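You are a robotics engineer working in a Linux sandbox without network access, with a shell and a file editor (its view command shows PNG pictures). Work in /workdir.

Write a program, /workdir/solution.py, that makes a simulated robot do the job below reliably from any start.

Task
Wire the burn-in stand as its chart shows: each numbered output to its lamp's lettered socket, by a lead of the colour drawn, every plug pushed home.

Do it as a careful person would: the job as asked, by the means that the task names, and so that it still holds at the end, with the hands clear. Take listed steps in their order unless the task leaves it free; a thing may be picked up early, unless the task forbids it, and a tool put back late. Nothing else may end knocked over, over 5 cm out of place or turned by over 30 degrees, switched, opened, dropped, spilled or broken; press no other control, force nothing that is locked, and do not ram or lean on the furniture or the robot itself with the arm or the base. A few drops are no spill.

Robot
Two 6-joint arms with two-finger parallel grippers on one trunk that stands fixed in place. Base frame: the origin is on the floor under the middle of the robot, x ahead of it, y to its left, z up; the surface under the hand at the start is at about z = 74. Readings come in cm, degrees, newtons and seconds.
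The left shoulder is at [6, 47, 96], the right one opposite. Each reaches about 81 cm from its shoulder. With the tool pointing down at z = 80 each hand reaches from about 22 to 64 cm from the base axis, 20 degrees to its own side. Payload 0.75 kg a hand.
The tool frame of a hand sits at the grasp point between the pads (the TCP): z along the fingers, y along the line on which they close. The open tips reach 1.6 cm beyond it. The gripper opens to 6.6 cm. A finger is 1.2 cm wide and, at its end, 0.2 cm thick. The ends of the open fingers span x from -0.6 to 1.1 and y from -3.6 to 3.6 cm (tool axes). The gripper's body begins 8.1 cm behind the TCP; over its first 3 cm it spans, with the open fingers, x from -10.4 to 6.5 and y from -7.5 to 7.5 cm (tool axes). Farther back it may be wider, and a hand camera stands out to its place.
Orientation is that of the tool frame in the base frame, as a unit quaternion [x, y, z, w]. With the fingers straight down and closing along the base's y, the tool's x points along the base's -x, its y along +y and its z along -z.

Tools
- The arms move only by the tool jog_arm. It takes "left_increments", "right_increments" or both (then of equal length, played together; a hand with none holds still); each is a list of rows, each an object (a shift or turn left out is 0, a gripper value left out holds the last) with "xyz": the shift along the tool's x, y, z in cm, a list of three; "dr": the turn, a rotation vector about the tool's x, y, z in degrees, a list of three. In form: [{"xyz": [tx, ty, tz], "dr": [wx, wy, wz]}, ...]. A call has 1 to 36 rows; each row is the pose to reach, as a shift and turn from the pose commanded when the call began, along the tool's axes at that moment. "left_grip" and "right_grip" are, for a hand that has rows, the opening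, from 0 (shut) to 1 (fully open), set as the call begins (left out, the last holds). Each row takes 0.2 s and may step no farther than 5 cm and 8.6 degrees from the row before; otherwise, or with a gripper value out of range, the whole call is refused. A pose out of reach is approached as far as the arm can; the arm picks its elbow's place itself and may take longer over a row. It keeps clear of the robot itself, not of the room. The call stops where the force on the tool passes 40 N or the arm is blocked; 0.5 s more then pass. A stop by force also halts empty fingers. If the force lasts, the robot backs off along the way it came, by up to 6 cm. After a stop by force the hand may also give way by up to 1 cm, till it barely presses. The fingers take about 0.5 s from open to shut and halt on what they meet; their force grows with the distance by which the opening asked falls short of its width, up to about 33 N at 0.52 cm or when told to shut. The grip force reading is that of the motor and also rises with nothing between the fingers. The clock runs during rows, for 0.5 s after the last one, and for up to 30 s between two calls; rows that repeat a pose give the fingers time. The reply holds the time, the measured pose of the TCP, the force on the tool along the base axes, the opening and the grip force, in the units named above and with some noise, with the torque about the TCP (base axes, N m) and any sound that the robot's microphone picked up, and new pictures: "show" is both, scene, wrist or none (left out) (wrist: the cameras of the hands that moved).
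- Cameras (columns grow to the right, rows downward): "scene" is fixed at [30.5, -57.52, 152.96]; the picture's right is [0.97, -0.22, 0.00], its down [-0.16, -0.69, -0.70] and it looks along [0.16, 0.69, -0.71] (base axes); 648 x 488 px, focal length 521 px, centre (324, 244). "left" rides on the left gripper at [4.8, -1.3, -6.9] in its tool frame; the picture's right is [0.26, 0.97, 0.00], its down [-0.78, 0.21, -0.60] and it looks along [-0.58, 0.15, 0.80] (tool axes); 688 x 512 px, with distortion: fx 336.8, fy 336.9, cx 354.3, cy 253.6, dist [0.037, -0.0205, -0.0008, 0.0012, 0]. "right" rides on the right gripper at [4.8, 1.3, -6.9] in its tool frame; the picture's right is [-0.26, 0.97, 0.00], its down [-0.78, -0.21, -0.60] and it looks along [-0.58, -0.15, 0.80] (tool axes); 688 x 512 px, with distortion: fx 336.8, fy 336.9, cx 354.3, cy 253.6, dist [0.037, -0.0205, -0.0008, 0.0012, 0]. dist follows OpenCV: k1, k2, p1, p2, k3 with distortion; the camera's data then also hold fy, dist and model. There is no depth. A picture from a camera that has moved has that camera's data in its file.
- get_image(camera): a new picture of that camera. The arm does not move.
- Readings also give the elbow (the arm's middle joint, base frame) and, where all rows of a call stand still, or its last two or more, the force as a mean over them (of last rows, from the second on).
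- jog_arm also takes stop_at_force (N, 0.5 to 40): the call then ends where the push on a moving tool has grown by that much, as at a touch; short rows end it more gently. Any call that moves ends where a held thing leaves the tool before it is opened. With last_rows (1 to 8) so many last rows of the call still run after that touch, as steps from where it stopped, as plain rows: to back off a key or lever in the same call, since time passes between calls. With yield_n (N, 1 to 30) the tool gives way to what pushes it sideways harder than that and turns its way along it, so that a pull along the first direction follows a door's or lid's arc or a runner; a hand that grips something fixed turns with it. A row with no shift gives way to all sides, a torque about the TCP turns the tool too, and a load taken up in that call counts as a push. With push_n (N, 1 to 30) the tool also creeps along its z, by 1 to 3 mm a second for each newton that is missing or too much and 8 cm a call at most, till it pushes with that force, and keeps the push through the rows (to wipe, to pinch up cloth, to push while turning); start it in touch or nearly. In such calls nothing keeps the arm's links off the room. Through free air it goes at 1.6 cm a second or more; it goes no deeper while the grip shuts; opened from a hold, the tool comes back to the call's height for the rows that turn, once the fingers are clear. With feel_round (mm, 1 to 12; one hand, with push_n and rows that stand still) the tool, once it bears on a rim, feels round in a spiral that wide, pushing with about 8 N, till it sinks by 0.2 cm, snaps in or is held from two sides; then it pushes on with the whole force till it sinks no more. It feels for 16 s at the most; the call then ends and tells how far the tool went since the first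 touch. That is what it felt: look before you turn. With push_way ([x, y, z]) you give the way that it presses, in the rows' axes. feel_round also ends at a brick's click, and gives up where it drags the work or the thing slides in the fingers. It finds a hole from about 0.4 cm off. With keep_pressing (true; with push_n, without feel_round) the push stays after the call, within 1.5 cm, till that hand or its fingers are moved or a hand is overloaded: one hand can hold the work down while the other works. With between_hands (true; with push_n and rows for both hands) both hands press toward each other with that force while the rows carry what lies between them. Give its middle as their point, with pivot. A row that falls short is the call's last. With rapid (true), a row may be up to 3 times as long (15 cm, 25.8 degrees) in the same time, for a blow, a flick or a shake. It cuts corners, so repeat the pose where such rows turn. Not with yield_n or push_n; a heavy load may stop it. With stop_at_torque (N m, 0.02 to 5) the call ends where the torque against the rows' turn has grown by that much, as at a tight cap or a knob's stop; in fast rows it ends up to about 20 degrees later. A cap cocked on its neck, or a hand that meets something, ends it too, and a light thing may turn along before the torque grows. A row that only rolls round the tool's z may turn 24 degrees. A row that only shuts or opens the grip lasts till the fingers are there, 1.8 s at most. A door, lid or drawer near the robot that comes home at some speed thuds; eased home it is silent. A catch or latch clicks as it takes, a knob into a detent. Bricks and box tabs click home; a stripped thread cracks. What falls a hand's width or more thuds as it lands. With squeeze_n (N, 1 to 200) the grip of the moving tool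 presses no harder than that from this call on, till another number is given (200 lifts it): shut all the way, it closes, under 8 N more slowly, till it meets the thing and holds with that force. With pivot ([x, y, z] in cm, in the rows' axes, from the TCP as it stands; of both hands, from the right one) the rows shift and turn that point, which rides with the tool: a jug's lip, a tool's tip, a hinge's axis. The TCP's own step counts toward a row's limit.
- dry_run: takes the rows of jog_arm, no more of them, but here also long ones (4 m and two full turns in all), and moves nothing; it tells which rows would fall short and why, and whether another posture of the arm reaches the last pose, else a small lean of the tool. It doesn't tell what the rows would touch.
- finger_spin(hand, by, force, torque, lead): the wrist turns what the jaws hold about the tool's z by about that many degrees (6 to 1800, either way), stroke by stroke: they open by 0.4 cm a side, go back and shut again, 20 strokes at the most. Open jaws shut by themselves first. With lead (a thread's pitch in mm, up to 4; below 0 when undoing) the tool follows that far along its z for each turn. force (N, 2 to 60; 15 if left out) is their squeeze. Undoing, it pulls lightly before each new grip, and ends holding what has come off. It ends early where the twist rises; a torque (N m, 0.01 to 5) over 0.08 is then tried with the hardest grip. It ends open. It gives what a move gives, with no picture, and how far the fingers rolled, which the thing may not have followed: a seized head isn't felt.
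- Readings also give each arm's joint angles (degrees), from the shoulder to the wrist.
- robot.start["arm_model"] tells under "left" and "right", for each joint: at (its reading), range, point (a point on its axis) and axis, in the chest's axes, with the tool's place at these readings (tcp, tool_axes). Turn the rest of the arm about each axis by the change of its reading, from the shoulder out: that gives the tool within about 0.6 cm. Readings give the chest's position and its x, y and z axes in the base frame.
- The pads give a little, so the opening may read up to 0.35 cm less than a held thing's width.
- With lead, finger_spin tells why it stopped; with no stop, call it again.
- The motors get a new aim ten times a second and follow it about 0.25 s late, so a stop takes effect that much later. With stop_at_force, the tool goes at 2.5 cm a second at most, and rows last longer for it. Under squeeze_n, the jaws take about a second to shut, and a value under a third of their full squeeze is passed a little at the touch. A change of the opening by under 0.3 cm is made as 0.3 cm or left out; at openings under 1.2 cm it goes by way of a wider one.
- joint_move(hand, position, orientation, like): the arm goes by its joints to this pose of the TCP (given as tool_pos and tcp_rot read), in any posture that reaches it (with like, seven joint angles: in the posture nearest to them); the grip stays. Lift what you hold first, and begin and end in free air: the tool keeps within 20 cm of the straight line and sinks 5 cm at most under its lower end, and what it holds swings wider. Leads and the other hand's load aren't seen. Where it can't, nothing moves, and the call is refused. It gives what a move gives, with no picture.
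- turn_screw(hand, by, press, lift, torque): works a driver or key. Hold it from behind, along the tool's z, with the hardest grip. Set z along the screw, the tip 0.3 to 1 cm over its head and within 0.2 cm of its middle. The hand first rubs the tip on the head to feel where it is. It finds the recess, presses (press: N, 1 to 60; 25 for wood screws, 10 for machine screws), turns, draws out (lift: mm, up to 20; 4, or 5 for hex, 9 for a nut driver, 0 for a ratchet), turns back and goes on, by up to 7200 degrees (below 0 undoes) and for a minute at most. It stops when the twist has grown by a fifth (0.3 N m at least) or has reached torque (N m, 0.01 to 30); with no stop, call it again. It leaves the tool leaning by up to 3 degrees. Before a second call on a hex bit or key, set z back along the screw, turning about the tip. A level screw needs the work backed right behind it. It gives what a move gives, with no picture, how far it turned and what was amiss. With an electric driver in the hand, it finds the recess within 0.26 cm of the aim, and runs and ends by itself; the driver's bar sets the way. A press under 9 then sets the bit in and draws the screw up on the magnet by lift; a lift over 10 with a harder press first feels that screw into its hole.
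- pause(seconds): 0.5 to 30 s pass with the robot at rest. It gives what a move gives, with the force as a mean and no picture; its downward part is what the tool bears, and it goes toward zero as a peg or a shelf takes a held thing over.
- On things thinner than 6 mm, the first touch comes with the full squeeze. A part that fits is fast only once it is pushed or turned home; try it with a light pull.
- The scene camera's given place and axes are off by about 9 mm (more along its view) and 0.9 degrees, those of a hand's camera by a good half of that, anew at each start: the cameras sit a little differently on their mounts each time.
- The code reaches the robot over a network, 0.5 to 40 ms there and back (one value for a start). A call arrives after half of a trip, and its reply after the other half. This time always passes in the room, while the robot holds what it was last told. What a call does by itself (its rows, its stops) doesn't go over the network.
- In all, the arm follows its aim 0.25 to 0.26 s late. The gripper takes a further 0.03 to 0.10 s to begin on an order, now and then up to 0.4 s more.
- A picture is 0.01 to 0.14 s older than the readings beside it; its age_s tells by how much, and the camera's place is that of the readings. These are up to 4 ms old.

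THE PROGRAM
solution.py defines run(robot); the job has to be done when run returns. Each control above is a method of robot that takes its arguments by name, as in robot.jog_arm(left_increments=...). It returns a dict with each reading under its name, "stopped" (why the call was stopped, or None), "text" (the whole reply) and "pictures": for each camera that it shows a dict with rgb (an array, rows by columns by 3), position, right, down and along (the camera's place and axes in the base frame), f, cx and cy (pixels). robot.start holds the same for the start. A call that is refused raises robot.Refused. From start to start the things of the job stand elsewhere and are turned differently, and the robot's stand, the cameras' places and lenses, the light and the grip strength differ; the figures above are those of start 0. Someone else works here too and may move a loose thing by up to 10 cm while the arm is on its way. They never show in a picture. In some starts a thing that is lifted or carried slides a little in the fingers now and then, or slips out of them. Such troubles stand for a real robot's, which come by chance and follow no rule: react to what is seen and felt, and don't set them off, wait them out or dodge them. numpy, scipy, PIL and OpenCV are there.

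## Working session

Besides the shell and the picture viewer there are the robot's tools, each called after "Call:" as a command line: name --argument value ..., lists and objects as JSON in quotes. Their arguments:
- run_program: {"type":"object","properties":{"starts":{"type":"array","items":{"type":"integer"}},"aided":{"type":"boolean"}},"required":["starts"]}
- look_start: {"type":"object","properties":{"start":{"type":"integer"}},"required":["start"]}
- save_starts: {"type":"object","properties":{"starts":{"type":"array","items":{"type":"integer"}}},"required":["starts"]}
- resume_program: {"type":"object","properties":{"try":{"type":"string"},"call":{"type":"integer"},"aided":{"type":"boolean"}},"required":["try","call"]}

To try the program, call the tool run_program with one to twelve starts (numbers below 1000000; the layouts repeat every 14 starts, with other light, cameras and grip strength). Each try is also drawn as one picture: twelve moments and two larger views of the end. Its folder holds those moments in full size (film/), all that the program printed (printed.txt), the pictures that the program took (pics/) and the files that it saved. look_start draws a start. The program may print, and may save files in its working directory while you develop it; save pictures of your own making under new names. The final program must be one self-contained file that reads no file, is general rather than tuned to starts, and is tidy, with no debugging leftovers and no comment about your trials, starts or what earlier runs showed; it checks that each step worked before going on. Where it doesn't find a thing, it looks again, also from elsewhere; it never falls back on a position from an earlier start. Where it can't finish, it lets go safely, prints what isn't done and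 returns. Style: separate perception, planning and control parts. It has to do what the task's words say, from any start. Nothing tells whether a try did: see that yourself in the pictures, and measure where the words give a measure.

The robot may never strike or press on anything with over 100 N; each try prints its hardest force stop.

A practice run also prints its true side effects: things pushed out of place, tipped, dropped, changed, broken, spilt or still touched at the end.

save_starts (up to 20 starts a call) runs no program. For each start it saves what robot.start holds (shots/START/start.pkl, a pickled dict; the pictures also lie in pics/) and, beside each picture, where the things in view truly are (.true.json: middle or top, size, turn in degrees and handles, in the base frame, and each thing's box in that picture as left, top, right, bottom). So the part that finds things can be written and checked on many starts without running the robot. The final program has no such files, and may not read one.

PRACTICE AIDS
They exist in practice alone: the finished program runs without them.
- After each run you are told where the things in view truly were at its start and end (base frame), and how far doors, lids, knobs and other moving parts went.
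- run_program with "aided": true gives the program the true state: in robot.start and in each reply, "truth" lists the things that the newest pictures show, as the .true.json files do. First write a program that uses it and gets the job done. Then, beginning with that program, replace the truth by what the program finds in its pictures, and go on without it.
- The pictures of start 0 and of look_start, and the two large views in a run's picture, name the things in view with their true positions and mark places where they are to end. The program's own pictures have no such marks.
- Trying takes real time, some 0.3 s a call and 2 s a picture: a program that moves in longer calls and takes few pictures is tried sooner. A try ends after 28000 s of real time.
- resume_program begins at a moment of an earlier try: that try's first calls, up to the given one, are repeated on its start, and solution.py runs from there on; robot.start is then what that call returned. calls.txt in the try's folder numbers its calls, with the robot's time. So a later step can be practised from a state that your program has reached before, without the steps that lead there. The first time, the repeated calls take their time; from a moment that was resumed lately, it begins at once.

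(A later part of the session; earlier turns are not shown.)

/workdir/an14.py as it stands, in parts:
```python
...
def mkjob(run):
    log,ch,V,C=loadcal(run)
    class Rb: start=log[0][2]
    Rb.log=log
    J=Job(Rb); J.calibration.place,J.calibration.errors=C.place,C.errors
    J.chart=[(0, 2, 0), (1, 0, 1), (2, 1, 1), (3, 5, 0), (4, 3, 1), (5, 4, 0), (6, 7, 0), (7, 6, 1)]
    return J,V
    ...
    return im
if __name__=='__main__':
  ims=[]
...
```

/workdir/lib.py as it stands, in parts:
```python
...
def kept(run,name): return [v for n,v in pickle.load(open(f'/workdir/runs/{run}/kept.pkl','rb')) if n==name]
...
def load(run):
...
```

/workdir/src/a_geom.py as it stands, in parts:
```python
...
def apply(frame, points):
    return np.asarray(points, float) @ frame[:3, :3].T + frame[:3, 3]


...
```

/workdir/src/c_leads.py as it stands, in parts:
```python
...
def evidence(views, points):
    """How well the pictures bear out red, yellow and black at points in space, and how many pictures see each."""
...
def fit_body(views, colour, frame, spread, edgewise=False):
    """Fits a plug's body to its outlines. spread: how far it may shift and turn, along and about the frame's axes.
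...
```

```bash
cd /workdir; for r in runs/019_*; do echo $r moves $(grep -c ^MOVE $r/notes.txt) setb $(grep -c ^SETBACK $r/notes.txt) stops $(grep -c STOPPED $r/notes.txt) heard $(grep HEARD $r/notes.txt | awk '{print $3}' | tr '\n' ' ') done $(stat -c %y $r/notes.txt | cut -c12-19) $(grep cpu $r/notes.txt | tail -1 | cut -c1-32) $(grep ^survey $r/notes.txt | tail -1 | cut -c1-110); done; python3 short.py 019_start48 | cut -c1-170
```

```text
runs/019_start42 moves 22 setb 0 stops 0 heard done 22:53:02 -- t 2290.7 830 cpu 339.842589 survey 829 14 seated 16 of 16 loose [] [] t 2277.7
runs/019_start44 moves 28 setb 1 stops 1 heard done 23:03:27 -- t 2873.4 1029 cpu 413.27543 survey 1028 14 seated 16 of 16 loose [] [] t 2863.1
runs/019_start45 moves 32 setb 3 stops 1 heard done 23:19:14 -- t 3590.5 1174 cpu 727.70921 survey 1173 14 seated 16 of 16 loose [((0, 5), 35, 'P'), ((1, 4), 35, 'P')] [] t 3577.5
runs/019_start48 moves 24 setb 1 stops 2 heard pop done 23:22:35 -- t 4047.6 1219 cpu 773.77134 survey 1218 28 seated 15 of 15 loose y-33T y-40 [((0, 7), 999, '')] [('proud', (0, 7), np.float64(0.52))] t 4
runs/019_start49 moves 22 setb 0 stops 0 heard done 22:48:47 -- t 2226.8 801 cpu 319.062633 survey 800 14 seated 16 of 16 loose [] [] t 2215.0
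runs/019_start50 moves 26 setb 1 stops 0 heard done 22:57:56 -- t 2643.2 944 cpu 372.290717 survey 943 14 seated 16 of 16 loose [] [] t 2631.6
runs/019_start51 moves 22 setb 1 stops 0 heard done 22:51:52 -- t 2309.6 833 cpu 335.781467 survey 832 14 seated 16 of 16 loose [] [] t 2297.5
runs/019_start58 moves 24 setb 0 stops 0 heard done 22:53:50 -- t 2442.3 867 cpu 344.201013 survey 866 14 seated 16 of 16 loose [] [] t 2431.3
runs/019_start59 moves 37 setb 5 stops 1 heard pop done 23:21:21 -- t 3879.9 1348 cpu 585.27452 survey 1347 14 seated 16 of 16 loose [((0, 5), 32, 'P'), ((1, 4), 32, 'P')] [] t 3867.5
runs/019_start62 moves 27 setb 4 stops 1 heard done 23:15:34 -- t 3498.1 1099 cpu 696.90882 survey 1098 14 seated 16 of 16 loose [] [] t 3485.7
runs/019_start63 moves 23 setb 0 stops 0 heard done 23:01:46 -- t 2868.3 947 cpu 473.883600 survey 946 14 seated 16 of 16 loose [] [] t 2857.3
runs/019_start64 moves 27 setb 2 stops 1 heard done 22:59:01 -- t 2669.9 948 cpu 407.764164 survey 947 14 seated 16 of 16 loose [] [] t 2656.2
   calibrated [50.18 -8.7 76.75 0.08] 0.47 [11, 12, 10, 11, 14, 15, 12, 8] 020 101 211 350 431 540 670 761
38 L10 y(36,12,-0.2) h-10 (0, 1) l l28 r0 g0 c0.0 | 14 0 of 0 r32 r29 y17 y12 r8c r4 y-0 y-4 r-11 r-14c y-21c y-25 y-32 y-37c r-41c r-44
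74 L10 y(38,19,-0.1) h47 (1, 0) l l28 r0 g0 c0.0 | 14 1 of 1 r32 r29 y19 r8c r4 y-0 y-4 r-11 r-14c y-21c y-25 y-32 y-37c r-40c r-44
111 L21 y(44,-0,-0.1) h-31 (1, 1) l l28 r0 g0 c0.0 | 14 2 of 2 r32 r29 r8 r4 y-0 y-4 r-11 r-14c y-21c y-25 y-32 y-37c r-40c r-44
148 L21 y(42,-4,-0.1) h-88 (0, 2) l l22 r0 g0 c0.4 | 14 3 of 3 r32 r29 r8c r5 y-4 r-11 r-14c y-21c y-25 y-32 y-37c r-40c r-44
186 L54 r(44,-14,-0.1) h40 (0, 5) r l22 r0 g0 c0.4 HOIST 39,-12 | 14 4 of 4 r32 r29 r8 r5 r-11 r-15c y-21c y-25 y-32 y-37c r-40c r-44
223 L54 r(38,-16,-0.0) h48 (1, 4) r l16 r0 g5 c2.6 | 14 5 of 5 r32 r29 r8 r5 r-16 y-23 y-26c y-32 y-37c r-40c r-44
261 L43 y(39,-20,-0.0) h-158 REL 42,-4 h0 r Fl1 r0 gcord c5.2 | 14 6 of 6 r32 r29 r8 r5 y-20 y-25 y-32 y-37c r-41c r-44
305 L67 r(45,-40,-0.1) h-16 (0, 6) r l28 r0 g0 c0.0 HOIST 39,-41 | 28 6 of 6 r32 r29 r8 r5 y-4?29 y-22?29 y-32 y-37c r-40c r-44
357 L67 r(38,-40,0.3) h-50 (1, 7) r l28 r0 g0 c0.0 | 28 7 of 7 r32 r29 r8 r5 y-4?31 y-22?31 y-32c y-36c r-40
   STOPPED 376 stopped in row 6 (right hand): the force on the tool passed its limit at 40 N (the readings are from after the stop); 
423 L76 y(45,-36,0.0) h13 TOW 36,-38>30,-27 h12 r l8 r0 gcord c7.7 | 28 8 of 8 r32 r29 r8 r5 y-4?29 y-22?29 y-32T y-36T
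464 L76 y(38,-31,0.1) h-38 (0, 7) r l22 r0 g6 c2.0 | 28 8 of 8 r32 r29 r8 r5 y-4?30 y-22?30 y-30 y-31
516 L76 y(42,-32,-0.0) h65 TOW 35,-45>42,-49 h-65 r l8 r0 gcord c8.4 | 28 9 of 9 r32 r29 r8 r5 y-4?31 y-22?31 y-32
557 L76 y(42,-34,-0.1) h76 TOW 37,-46>32,-43 h80 r l8 r0 gcord c14.4 | 28 9 of 9 r32 r29 r8 r5 y-4?30 y-22?30 y-34T
   STOPPED 565 stopped in row 6 (right hand): the force on the tool changed by as much as was asked; the commanded pose now lies on t
   HEARD 565 pop
   SETBACK the arm was stopped on its way 568
599 L43 y(37,-4,0.5) h68 (1, 3) r l28 r0 g0 c0.0 | 28 9 of 9 r32 r29 r8 r5 y-4?30 y-23?30 y-33T y-40 [((0, 7), 999, '')] [('proud', (0, 7), (0.42))]
650 L43 y(42,-21,0.2) h-96 REL 36,-13 h0 r l9 r0 gcord c6.2 | 28 10 of 10 r32 r29 r8 r5 y-21 y-33T y-40 [((0, 7), 999, '')] [('proud', (0, 7), (0.59))]
692 L43 y(33,-10,0.2) h-92 (0, 4) r l28 r0 g0 c0.0 | 28 10 of 10 r32 r29 r8 r5 y-10 y-33T?29 y-40?29 [((0, 7), 999, '')] [('proud', (0, 7), (0.57)), ('proud', (1, 3), (0.
745 L35 r(38,5,-0.1) h-19 REL 36,-12 h-30 l l38 r0 g9 c5.2 | 28 11 of 11 r32 r29 r8 r5 y-33T?15 y-40?15 [((0, 7), 999, '')] [('proud', (0, 7), (0.57)), ('proud', (1, 3), 
788 L35 r(39,6,-0.1) h39 TOW 35,4>31,4 h29 l l8 r0 gcord c6.5 | 28 11 of 11 r32 r29 r6 r-12 y-33T y-40 [((0, 7), 999, '')] [('proud', (0, 7), (0.54)), ('proud', (1, 3), (
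829 L35 r(35,6,-0.1) h26 (0, 3) r l28 r0 g0 c0.0 | 28 11 of 11 r32 r29 r6 r-12 y-33T y-40 [((0, 7), 999, '')] [('proud', (0, 7), (0.55)), ('proud', (1, 3), (0.49))]
882 L35 r(36,-12,-0.2) h-61 (1, 5) r l28 r0 g0 c0.0 | 28 12 of 12 r32 r29 r-12 y-33T y-40 [((0, 7), 999, '')] [('proud', (0, 7), (0.52)), ('proud', (1, 3), (0.34))]
934 L02 r(44,29,-0.0) h39 REL 33,10 h0 l l28 r0 g0 c3.6 | 28 13 of 13 r32 r29 y-33T?12 y-40?12 [((0, 7), 999, '')] [('proud', (0, 7), (0.61)), ('proud', (1, 3), (0.34))]
977 L02 r(39,29,-0.1) h39 (0, 0) l l28 r0 g0 c0.0 | 28 13 of 13 r29 r10 y-33T y-40 [((0, 7), 999, '')] [('proud', (0, 7), (0.53)), ('proud', (1, 3), (0.16))]
1028 L02 r(34,10,-0.1) h-53 (1, 2) l l22 r-12 g0 c1.9 | 28 14 of 14 r10 y-33T?14 y-40?14 [((0, 7), 999, '')] [('proud', (0, 7), (0.5)), ('proud', (1, 3), (0.23))]
1079 L43 y(55,-4,8.0) h0 (1, 3) r l35 r0 g0 c0.4 | 28 15 of 15 y-33T y-40 [((0, 7), 999, '')] [('proud', (0, 7), (0.49)), ('proud', (1, 3), (0.27))]
S 1218 28 15 of 15 y-33T y-40 [((0, 7), 999, '')] [('proud', (0, 7), (0.52))]
```

View /workdir/runs/019_start48/film.png

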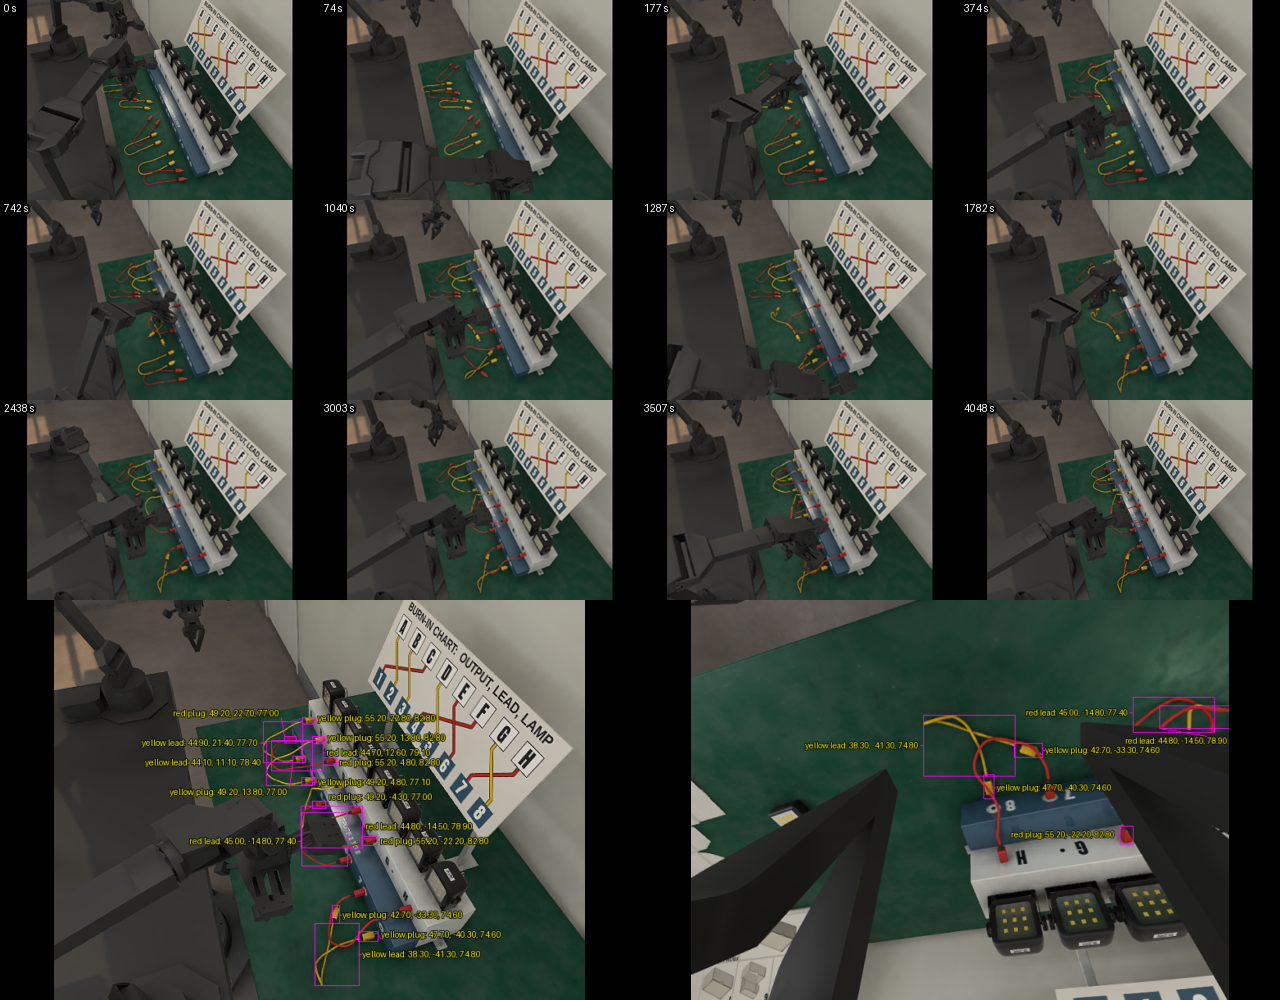

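```bash
cd /workdir; cat > an60.py <<'EOF'
exec(open('an14.py').read().split("if __name__")[0])
def note(*a): pass
out=[]
for run,calls in eval(sys.argv[1]):
    R=kept(run,'survey'); R=[r for r in R if r[0] in calls] if calls else R[-1:]
    WANT=lambda i:any(r[0]-36<i<r[0] for r in R)
    J,V=mkjob(run)
    for call,n,plugs in R:
        W=[v for v in V if v.call<call][-n:][:14]; row=[]
        for c,F,q,s,cord,d in plugs:
            if s:
                fr,m,a=fit_body(W,c,F,[0.5,0.15,0.15,20,3,3])
                pts=apply(fr,[(x,y,0) for x in (-0.8,0,0.8) for y in (-0.3,0,0.3)]); sh,seen=evidence(W,pts)
                row.append((round(float(m),2),round(float(sh[:,c].mean()),2),round(float(a)),round(float(fr[2,3]-F[2,3]),2),s))
        row.sort(); print(run[4:],call,*[str(r).replace(' ','') for r in row[:3]],'min ev',min(r[1] for r in row),flush=True)
        for v in W: v.__dict__.pop('maps',0)
EOF
timeout 200 python3 an60.py "(('019_start48',(557,599,745,1218)),('019_start44',()),('019_start45',()),('019_start59',()),('019_start62',()),('017_start35',()))" & timeout 200 python3 an60.py "(('019_start63',()),('019_start64',()),('019_start58',()),('019_start51',()),('017_start34',()),('017_start31',()),('014_start21',()),('018_start34',()))"; wait
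```

```text
start48 557 (0.8,0.93,7,-0.09,(1,1)) (0.82,0.9,6,-0.04,(1,7)) (0.83,0.9,6,-0.03,(1,4)) min ev 0.89
start63 946 (0.79,0.95,9,-0.07,(1,6)) (0.81,0.9,6,-0.1,(1,7)) (0.82,0.95,7,-0.11,(1,4)) min ev 0.88
start48 599 (0.77,0.85,9,-2.06,(0,7)) (0.8,0.95,7,-0.05,(1,4)) (0.82,0.89,6,-0.09,(1,7)) min ev 0.85
start64 947 (0.72,0.92,3,-0.15,(1,3)) (0.81,0.95,8,-0.09,(1,6)) (0.81,0.95,8,0.11,(0,2)) min ev 0.87
start48 745 (0.71,0.85,8,-1.81,(0,7)) (0.78,0.95,7,-0.1,(1,1)) (0.79,0.96,7,0.03,(1,0)) min ev 0.85
start58 866 (0.78,0.95,7,-0.03,(1,1)) (0.82,0.9,3,-0.24,(1,3)) (0.83,0.94,6,-0.09,(1,4)) min ev 0.86
start48 1218 (0.73,0.87,8,-1.95,(0,7)) (0.82,0.9,6,-0.02,(1,7)) (0.82,0.93,8,-0.03,(1,5)) min ev 0.85
start51 832 (0.83,0.96,8,-0.08,(1,1)) (0.84,0.92,6,-0.03,(1,6)) (0.86,0.9,6,-0.06,(1,7)) min ev 0.86
start44 1028 (0.78,0.94,7,-0.04,(1,6)) (0.81,0.89,6,-0.04,(1,7)) (0.81,0.93,6,-0.06,(1,4)) min ev 0.88
start34 2591 (0.83,0.95,7,0.01,(1,6)) (0.85,0.96,6,0.09,(1,2)) (0.85,0.96,8,-0.06,(1,1)) min ev 0.92
start45 1173 (0.84,0.93,6,0.0,(1,6)) (0.84,0.96,9,-0.05,(1,1)) (0.85,0.87,3,-0.3,(1,3)) min ev 0.85
start31 2095 (0.73,0.93,4,0.02,(1,3)) (0.78,0.96,9,0.06,(1,0)) (0.79,0.88,6,-0.02,(1,1)) min ev 0.87
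start59 1347 (0.7,0.92,3,-0.03,(1,5)) (0.8,0.9,6,-0.11,(1,6)) (0.81,0.88,6,0.0,(1,7)) min ev 0.86
start21 1975 (0.8,0.94,6,-0.03,(1,6)) (0.84,0.89,6,-0.04,(1,7)) (0.86,0.86,6,0.1,(1,5)) min ev 0.86
start62 1098 (0.82,0.89,6,-0.02,(1,6)) (0.82,0.93,4,-0.12,(1,2)) (0.83,0.88,6,-0.06,(1,7)) min ev 0.87
start34 1636 (0.82,0.96,6,0.01,(1,2)) (0.84,0.9,6,-0.04,(1,6)) (0.84,0.98,18,0.26,(0,0)) min ev 0.9
start35 1832 (0.82,0.95,5,0.34,(1,1)) (0.83,0.92,4,0.25,(1,4)) (0.84,0.85,3,-0.31,(1,3)) min ev 0.85
```

```bash
cd /workdir; for s in 44 48; do grep -B4 -A3 "passed its limit" runs/019_start$s/notes.txt | cut -c1-170; done; for s in 44 45 50 51 62 64; do echo == $s; python3 short.py 019_start$s | grep -B1 "SETBACK\|STOPPED" | grep -v "^--" | cut -c1-75; done; echo == 59; python3 short.py 019_start59 | cut -c1-120 | tail -n +14
```

```text
MOVE (3, 5, 0) r [30.83 26.01 74.67] -49 -> ('Transfer', array([30.83, 26.01, 74.67]), array([39.9 , -9.13, 74.63]), -30) left hold [-1. -7. -8.] roll 0.0 grip cord cost 
 down 0.9 [-0.26  0.08 -0.9   0.41  0.31 -0.  ] [ 0.6 -0.8  1.2]
 down 0.5 [-0.06 -0.08 -0.61  0.26  0.13 -0.35] [1.5 0.2 2. ]
 down 0.2 [ 0.15 -0.16 -0.24 -0.6  -0.06  1.01] [-2.5  5.5 12.3]
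   STOPPED 831 stopped in row 1 (left hand): the force on the tool passed its limit at 40 N (the readings are from after the stop); the commanded pose is now the mea
SETBACK the arm was stopped on its way 834
survey 850 14 seated 14 of 14 loose  r27 r26 [] [('proud', (1, 3), np.float64(0.33))] t 2386.8
  -- t 2386.8 850 cpu 355.728802329
 push 13 [-0.7   0.3   0.09] [-20.6   -0.31   4.79]  call 372
 push 19 [-0.69  0.3   0.07] [-25.4   -0.53   4.3 ]  call 373
 push 25 [-0.69  0.31  0.06] [-29.53  -1.15   4.06]  call 374
 push 31 [-0.67  0.31  0.06] [-34.63  -1.37   5.62]  call 375
   STOPPED 376 stopped in row 6 (right hand): the force on the tool passed its limit at 40 N (the readings are from after the stop); the commanded pose is now the me
 misses 0 [-0.73  0.36  0.11]
 held [ 0.   -0.04  0.02  0.85 -0.44  0.22] 0.9 0 1.19 tips [-0.52 -0.4   0.4   0.11] gap 0.9
 held [ 0.08  0.03 -0.07  0.65 -0.38  0.05] 0.9 0 1.19 tips [-0.6  -0.32  0.33  0.18] gap 0.97
== 44
824 L35 r(31,26,0.1) h-49 REL 40,-9 h-30 l l7 r0 gcord c6.2 | 14 14 of 14 r
   STOPPED 831 stopped in row 1 (left hand): the force on the tool passed i
   SETBACK the arm was stopped on its way 834
== 45
216 L76 y(39,-21,0.2) h-17 (0, 7) r l28 r0 g6 c1.2 | 14 4 of 4 r42 r38 r23 
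   SETBACK the plug has slid in the fingers 235
392 L21 y(38,39,0.2) h112 (0, 2) l l28 r0 g0 c16.0 | 14 7 of 7 r42 y39 r38 
   SETBACK the plug has slid in the fingers 408
598 L21 y(41,27,0.3) h69 (0, 2) l l28 r0 g2 c16.4 | 14 11 of 11 r42 r38 y27
   STOPPED 609 stopped in row 11 (left hand): the force on the tool changed
   SETBACK the arm was stopped on its way 612
== 50
662 L76 y(43,-48,0.2) h-63 (0, 7) r l22 r0 g0 c17.1 | 14 13 of 13 r25 r20 y
   SETBACK something is in the way of the fingers 671
== 51
148 L76 y(40,-21,-0.0) h32 (1, 6) r l16 r0 g2 c1.8 | 14 3 of 3 r43 r39 r19 
   SETBACK the plug has slid in the fingers 172
== 62
547 L76 y(39,-33,0.2) h70 (1, 6) r l28 r0 g0 c0.0 | 28 9 of 9 r32 r29 r8 r4
   SETBACK the fingers did not close on the plug alone 558
588 L76 y(39,-33,0.2) h69 (1, 6) r l28 r0 g2 c1.4 | 28 9 of 9 r32 r29 r8 r4
   SETBACK the fingers did not close on the plug alone 599
629 L76 y(40,-33,0.3) h68 (1, 6) r l28 r0 g3 c2.6 | 28 9 of 9 r32 r29 r8 r4
   SETBACK the fingers did not close on the plug alone 640
801 L43 y(42,-21,0.2) h-92 REL 36,-13 h0 r l8 r0 gcord c6.4 | 14 11 of 11 r
   STOPPED 810 stopped in row 28 (right hand): the force on the tool change
   SETBACK the arm was stopped on its way 813
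== 64
822 L21 y(40,-12,0.6) h-99 (0, 2) r l22 r12 g6 c2.4 | 14 15 of 15 y-12
   SETBACK the fingers did not close on the plug alone 833
848 L21 y(40,-12,0.6) h-99 REL 39,-1 h0 r Fl0 r0 gcord c7.6 | 14 15 of 15 y
   STOPPED 857 stopped in row 36 (right hand): the force on the tool change
   SETBACK the arm was stopped on its way 860
== 59
517 L43 y(42,10,0.1) h31 (1, 3) l l28 r0 g0 c0.0 | 14 10 of 10 r42 y39 r38 r23 r19 y9
555 L21 y(39,39,0.2) h107 (0, 2) l l28 r0 g0 c16.0 | 14 11 of 11 r42 y39 r38 r23 r19 [((0, 5), 25, 'P'), ((1, 4), 25, 'P
   SETBACK the plug can't be pushed home as it is held 571
586 L21 y(41,28,0.1) h61 TOW 39,21>34,30 h124 l l8 r0 gcord c15.9 | 14 11 of 11 r42 r38 y28T r23c r19 [((0, 5), 33, 'P')
613 L21 y(41,26,0.1) h-25 TOW 35,29>41,40 h151 l Fl0 r0 gcord c11.8 | 14 11 of 11 r42 r38 y26T r23 r19 [((0, 5), 33, 'P'
640 L21 y(42,35,0.0) h-70 REL 33,20 h-75 l Fl2 r0 gcord c8.2 | 14 11 of 11 r42 r38 y35 r23 r19 [((0, 5), 28, 'P'), ((1, 
   STOPPED 649 stopped in row 20 (left hand): the force on the tool changed by as much as was asked; the commanded pose 
   SETBACK the arm was stopped on its way 652
668 L35 r(42,19,0.3) h36 REL 39,-4 h0 l l28 r0 g0 c3.0 | 14 11 of 11 r42 r38 y25 r23 r19 [((0, 5), 33, 'P'), ((1, 4), 33
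696 L35 r(38,16,0.0) h75 (0, 3) l l28 r0 g0 c0.8 | 14 11 of 11 r42 r38 y25 r16 r-4 [((0, 5), 32, 'P'), ((1, 4), 32, 'P')
737 L35 r(39,-5,-0.0) h-47 (1, 5) r l28 r0 g0 c0.0 | 14 12 of 12 r42 r38 y25 r-5 [((0, 5), 31, 'P'), ((1, 4), 31, 'P')] 
774 L02 r(36,42,0.1) h-15 REL 42,38 h0 l l-0 r0 g0 c4.1 | 14 13 of 13 r42 r38 y25 [((0, 5), 33, 'P'), ((1, 4), 33, 'P')]
801 L02 r(42,38,0.1) h-23 (0, 0) l l16 r0 g2 c1.7 | 14 13 of 13 r38 r34 y25 [('proud', (0, 1), (0.2)), ('proud', (1, 0),
839 L02 r(37,33,0.0) h-61 TOW 35,37>31,37 h-69 l l8 r0 gcord c6.5 | 14 14 of 14 r33c y26 [((0, 5), 31, 'P'), ((1, 4), 31
866 L02 r(33,33,0.2) h-89 (1, 2) l l28 r0 g0 c0.0 | 14 14 of 14 r33 y26 [((0, 5), 31, 'P'), ((1, 4), 31, 'P')] [('proud'
904 L21 y(39,26,0.1) h-118 (0, 2) l l28 r0 g2 c16.4 | 14 15 of 15 y26 [((0, 5), 31, 'P'), ((1, 4), 31, 'P')] [('proud', 
   SETBACK the plug is no longer where it was 911
926 L21 y(39,26,0.2) h-122 (0, 2) l l28 r0 g0 c18.0 | 14 15 of 15 y26 [((0, 5), 32, 'P'), ((1, 4), 32, 'P')] [('proud', 
   SETBACK something is in the way of the fingers 936
966 L21 y(39,26,0.2) h-126 (0, 2) l l22 r0 g5 c19.4 | 28 15 of 15 y26?21 [((0, 5), 32, 'P'), ((1, 4), 32, 'P'), ((1, 1),
   SETBACK something is in the way of the fingers 976
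991 L21 y(55,29,8.1) h0 REL 42,19 h0 l l28 r0 g0 c0.0 HOIST 33,29 | 14 15 of 15 y26 [((0, 1), 32, 'P'), ((1, 0), 32, 'P'
   HEARD 1001 pop
1036 L21 y(42,19,-0.0) h-1 (0, 2) l l28 r0 g2 c6.4 | 28 14 of 14 y27TV?29 y19?29 [((0, 5), 31, 'P'), ((1, 4), 31, 'P')] 
1072 L21 y(43,29,0.4) h-94 TOW 39,34>31,29 h11 l l8 r0 gcord c8.3 | 14 15 of 15 y29T [((0, 5), 32, 'P'), ((1, 4), 32, 'P
1114 L21 y(44,31,2.7) h-6 TOW 39,32>29,32 h0 l l8 r0 gcord c11.9 | 28 15 of 15 y31TV?30 [((0, 5), 33, 'P'), ((1, 4), 33,
1140 L21 y(32,32,0.2) h49 (1, 1) l l28 r0 g0 c0.0 | 14 15 of 15 y32 [((0, 5), 32, 'P'), ((1, 4), 32, 'P')] [('proud', (0
1179 L10 y(55,38,8.1) h0 (1, 0) l l28 r0 g0 c0.0 | 14 16 of 16 [((0, 5), 33, 'P'), ((1, 4), 33, 'P')] [('proud', (0, 1),
1213 L35 r(55,-7,8.1) h0 (1, 5) r l28 r0 g0 c0.0 | 14 16 of 16 [((0, 5), 32, 'P'), ((1, 4), 32, 'P')] [('proud', (0, 1),
1246 L02 r(55,20,8.1) h0 (1, 2) l l28 r0 g0 c0.0 | 14 16 of 16 [((0, 5), 32, 'P'), ((1, 4), 32, 'P')] [('proud', (0, 1),
1279 L10 y(49,29,2.3) h0 (0, 1) l l28 r0 g0 c4.0 | 14 16 of 16 [((0, 1), 30, 'P'), ((0, 5), 32, 'P'), ((1, 4), 32, 'P'),
1313 L21 y(49,20,2.3) h0 (0, 2) l l28 r0 g2 c4.4 | 14 16 of 16 [('proud', (0, 2), (0.15))]
S 1347 14 16 of 16 [((0, 5), 32, 'P'), ((1, 4), 32, 'P')]
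```

```bash
cd /workdir; python3 - <<'EOF'
import glob,re,pickle
import numpy as np
C=[];P=[]
for f in sorted(glob.glob('runs/01[89]_*/notes.txt')):
    L=open(f).read().split('\n')
    for i,l in enumerate(L):
        if (l.startswith(' cord') or l.startswith(' shut')) and L[i-1].startswith(' down'):
            v=[float(x) for x in re.findall(r'-?\d+\.?\d*',L[i-1])]
            (C if l.startswith(' cord') else P).append((v[0],v[3],v[-1],float(l.split()[1])))
print(sorted(C,key=lambda c:c[2]))
P=np.array(P); print(len(P),(P[:,2]>4).sum(),(P[:,2]>8).sum(),P[:,2].max())
log=pickle.load(open('runs/019_start44/log.pkl','rb'))
for i in range(828,835):
    n,kw,r=log[i]; print(i,n,kw.get('left_grip'),r['left_tool_pos'],r['left_wrist_force'],r['left_width'])
mx=[]
for run in sorted(glob.glob('runs/019_*')):
    log=pickle.load(open(run+'/log.pkl','rb'))
    for i,(n,kw,r) in enumerate(log):
        for s in ('left','right'):
            if kw.get(s+'_grip')==0 and r[s+'_width']<0.7: mx.append((round(log[i-1][2][s+'_wrist_force'][2]),round(r[s+'_wrist_force'][2]),round(r[s+'_tool_pos'][2]-log[i-1][2][s+'_tool_pos'][2],2)))
print(sorted(mx))
EOF
```

```text
[(0.0, 0.13, -0.2, 0.19), (0.0, -0.05, -0.2, 0.29), (0.0, 0.04, -0.1, 0.25), (0.0, 0.04, 0.0, 0.3), (0.0, -0.04, 0.4, 0.26), (0.0, -0.06, 0.4, 0.2), (0.0, -0.06, 0.5, 0.16), (0.0, -0.03, 0.5, 0.21), (0.0, -0.13, 0.6, 0.26), (0.0, 0.09, 0.6, 0.24), (0.0, -0.08, 0.7, 0.3), (0.0, -0.18, 0.8, 0.2), (0.0, 0.03, 0.8, 0.19), (0.0, 0.06, 0.9, 0.23), (0.0, 0.05, 0.9, 0.16), (0.0, -0.08, 0.9, 0.22), (0.0, 0.07, 0.9, 0.27), (0.0, -0.13, 1.0, 0.29), (0.0, -0.1, 1.1, 0.17), (0.0, 0.07, 1.1, 0.23), (0.0, -0.15, 1.3, 0.19), (0.0, -0.08, 1.3, 0.24), (0.0, 0.11, 1.4, 0.2), (0.0, -0.05, 1.4, 0.22), (0.0, 0.05, 1.4, 0.17), (0.0, -0.19, 1.5, 0.2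), (0.0, -0.11, 1.5, 0.22), (0.0, -0.13, 1.7, 0.25), (0.0, 0.07, 1.7, 0.15), (0.0, 0.13, 1.9, 0.14), (0.0, -0.21, 2.0, 0.23), (0.0, -0.17, 2.4, 0.26), (0.0, -0.1, 3.0, 0.2), (0.0, 0.13, 3.3, 0.18), (0.0, -0.24, 3.6, 0.2), (0.0, -0.16, 3.6, 0.25), (0.0, -0.19, 4.2, 0.19), (0.2, -0.15, 4.2, 0.31), (0.0, -0.2, 4.9, 0.29), (0.0, -0.21, 5.3, 0.16), (0.0, -0.11, 5.4, 0.22), (0.0, -0.14, 5.6, 0.18), (0.2, -0.24, 5.7, 0.23), (0.2, -0.13, 5.8, 0.21), (0.2, -0.27, 6.0, 0.2), (0.0, -0.29, 6.1, 0.29), (0.0, -0.13, 6.1, 0.23), (0.0, -0.15, 6.4, 0.27), (0.0, -0.15, 6.5, 0.31), (0.0, -0.15, 6.5, 0.26), (0.0, -0.28, 6.6, 0.29), (0.0, -0.22, 6.7, 0.23), (0.2, -0.29, 6.9, 0.18), (0.0, -0.26, 7.0, 0.22), (0.0, -0.24, 7.2, 0.29), (0.0, -0.26, 7.2, 0.26), (0.0, -0.12, 7.2, 0.26), (0.0, -0.18, 7.4, 0.22), (0.0, -0.27, 8.6, 0.28), (0.2, -0.26, 8.9, 0.2), (0.0, -0.16, 9.0, 0.26), (0.0, -0.13, 9.4, 0.26), (0.0, -0.18, 9.8, 0.27), (0.0, -0.15, 10.3, 0.23), (0.0, -0.18, 10.6, 0.23), (0.0, -0.3, 11.3, 0.22), (0.0, -0.13, 12.2, 0.23), (0.0, -0.18, 12.7, 0.23), (0.0, -0.12, 13.2, 0.22)]
283 8 0 7.0
828 jog_arm None [26.94, 30.52, 76.35] [0.6, -0.8, 1.2] 2.0
829 jog_arm None [26.74, 30.68, 76.05] [1.5, 0.2, 2.0] 2.0
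830 jog_arm None [26.53, 30.76, 75.68] [-2.5, 5.5, 12.3] 2.0
831 jog_arm 0.0 [26.16, 30.46, 75.67] [-1.0, -1.7, 2.5] 0.25
832 jog_arm 0.30303030303030304 [26.2, 30.31, 75.74] [0.3, -0.6, -0.2] 1.96
833 jog_arm None [25.27, 30.68, 90.06] [0.6, -0.2, -2.5] 1.96
834 joint_move None [25.19, 30.86, 90.22] [-1.3, 1.1, -1.7] 1.96
[(0, 1, -0.18), (0, 1, -0.09), (0, 1, -0.07), (0, 1, -0.06), (0, 1, 0.0), (1, 0, -0.02), (1, 0, -0.01), (1, 0, 0.0), (1, 0, 0.01), (1, 1, -0.05), (1, 1, -0.05), (1, 1, -0.04), (1, 1, -0.04), (1, 1, -0.02), (1, 1, -0.02), (1, 1, 0.0), (1, 2, -0.13), (1, 6, -0.01), (2, 1, -0.03), (2, 1, -0.02), (2, 1, 0.01), (2, 2, 0.0), (2, 3, -0.01), (2, 4, 0.0), (3, 2, -0.01), (3, 2, 0.01), (4, 2, 0.01), (4, 3, 0.0), (4, 4, 0.0), (4, 7, -0.04), (5, 5, -0.01), (5, 6, 0.0), (5, 7, 0.0), (6, 1, 0.02), (6, 5, 0.01), (6, 5, 0.04), (6, 7, -0.03), (6, 7, -0.01), (6, 7, -0.01), (6, 7, 0.0), (6, 9, 0.0), (6, 9, 0.03), (7, 5, 0.0), (7, 7, 0.0), (7, 8, 0.0), (7, 9, 0.0), (7, 10, -0.01), (7, 11, -0.03), (7, 13, -0.04), (9, 7, 0.01), (9, 8, 0.0), (9, 9, -0.01), (9, 10, 0.01), (10, 8, -0.01), (10, 18, -0.01), (11, 7, 0.0), (11, 9, 0.0), (12, 2, -0.01), (12, 8, 0.01), (13, 10, -0.02), (13, 12, 0.0)]
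```

```bash
cd /workdir && ls && wc -l src/*.py && cat edit.py && grep -n "def standing_out" -A32 src/c_leads.py
```

```text
__pycache__
an1.py
an10.py
an11.py
an12.py
an13.py
an14.py
an15.py
an16.py
an17.py
an18.py
an19.py
an2.py
an20.py
an21.py
an22.py
an23.py
an24.py
an25.py
an26.py
an27.py
an28.py
an29.py
an3.py
an30.py
an31.py
an32.py
an33.py
an34.py
an35.py
an36.py
an37.py
an38.py
an39.py
an4.py
an40.py
an41.py
an42.py
an43.py
an44.py
an45.py
an46.py
an47.py
an48.py
an49.py
an5.py
an50.py
an51.py
an52.py
an53.py
an54.py
an55.py
an56.py
an57.py
an58.py
an59.py
an6.py
an60.py
an7.py
an8.py
an9.py
base.py
build.py
ctx.py
depth.py
e60.py
e61.py
e62.py
e63.py
e64.py
e65.py
e66.py
e67.py
ed.py
edit.py
exp1.py
exp2.py
exp3.py
exp4.py
exp5.py
exp6.py
lib.py
mktest.py
mont.py
old
pics
runs
seq.py
short.py
short.sh
shots
solution.py
src
start0
t1.py
t2.py
t3.py
tmp
tools.py
   229 src/a_geom.py
   301 src/b_calib.py
   478 src/c_leads.py
   558 src/d_plan.py
    27 src/dev.py
   195 src/e_arm.py
   385 src/f_job.py
  2173 total
def sub(p,pairs):
    s=open(p).read()
    for a,b in pairs:
        if isinstance(a,tuple): a=s[s.index(a[0]):s.index(a[1])]
        assert s.count(a)==1,(p,a[:60],s.count(a))
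        s=s.replace(a,b)
    open(p,'w').write(s)
426:def standing_out(views, colour, home):
427-    """How far a plug seems to stand out from this pose in its socket: 0 if it is hidden, inf if it isn't there."""
428-    frame, match, area = fit_body(views, colour, home, [0.5, 0.15, 0.15, 20, 3, 3])
429-    if area < 2:
430-        return 0.0
431-    return -(inverse(home) @ frame)[0, 3] if match > 0.5 else np.inf
432-
433-
434-def partner_of(plug, plugs):
435-    """The other seated plug of a seated plug's line of the chart, or None."""
436-    return next((other for other in plugs if other.line is not None and other.line == plug.line and other is not plug), None)
437-
438-
439-def is_miswired(plug, plugs):
440-    """Whether the cord of a seated plug surely leads elsewhere than the chart allows."""
441-    partner = partner_of(plug, plugs)
442-    astray = plug.socket is not None and plug.doubt < SURE - 3 and plug.mate is not partner
443-    return astray and (partner is not None or plug.mate.socket is not None)
444-
445-
446-def read_chart(views, stand):
447-    """The chart's lines as (output, lamp, colour), or None if they can't all be made out."""
448-    heights = np.linspace(CHART_HEIGHTS[0], CHART_HEIGHTS[-1], 30)
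449-    places = ((COLUMNS - 1) / 2 - np.arange(COLUMNS)) * CHART_PITCH
450-    lines = np.zeros((COLUMNS, COLUMNS, len(heights), 3))
451-    share = np.interp(heights, CHART_HEIGHTS, (0, 0, 1, 1))
452-    lines[..., 1], lines[..., 2] = places[:, None, None] * (1 - share) + places[None, :, None] * share, heights
453-    best = None
454-    for shift in itertools.product((-1, -0.5, 0, 0.5, 1), (-0.6, -0.3, 0, 0.3, 0.6), (-0.6, 0, 0.6)):
455-        chart = stand @ pose(turn([0, CHART_TILT, 0]), CHART_ORIGIN + shift)
456-        share, seen = evidence(views, apply(chart, lines))
457-        scores = (share[..., :2] * np.minimum(seen, 1)[..., None]).mean(2)
458-        outputs, lamps = linear_sum_assignment(-scores.max(2))
```

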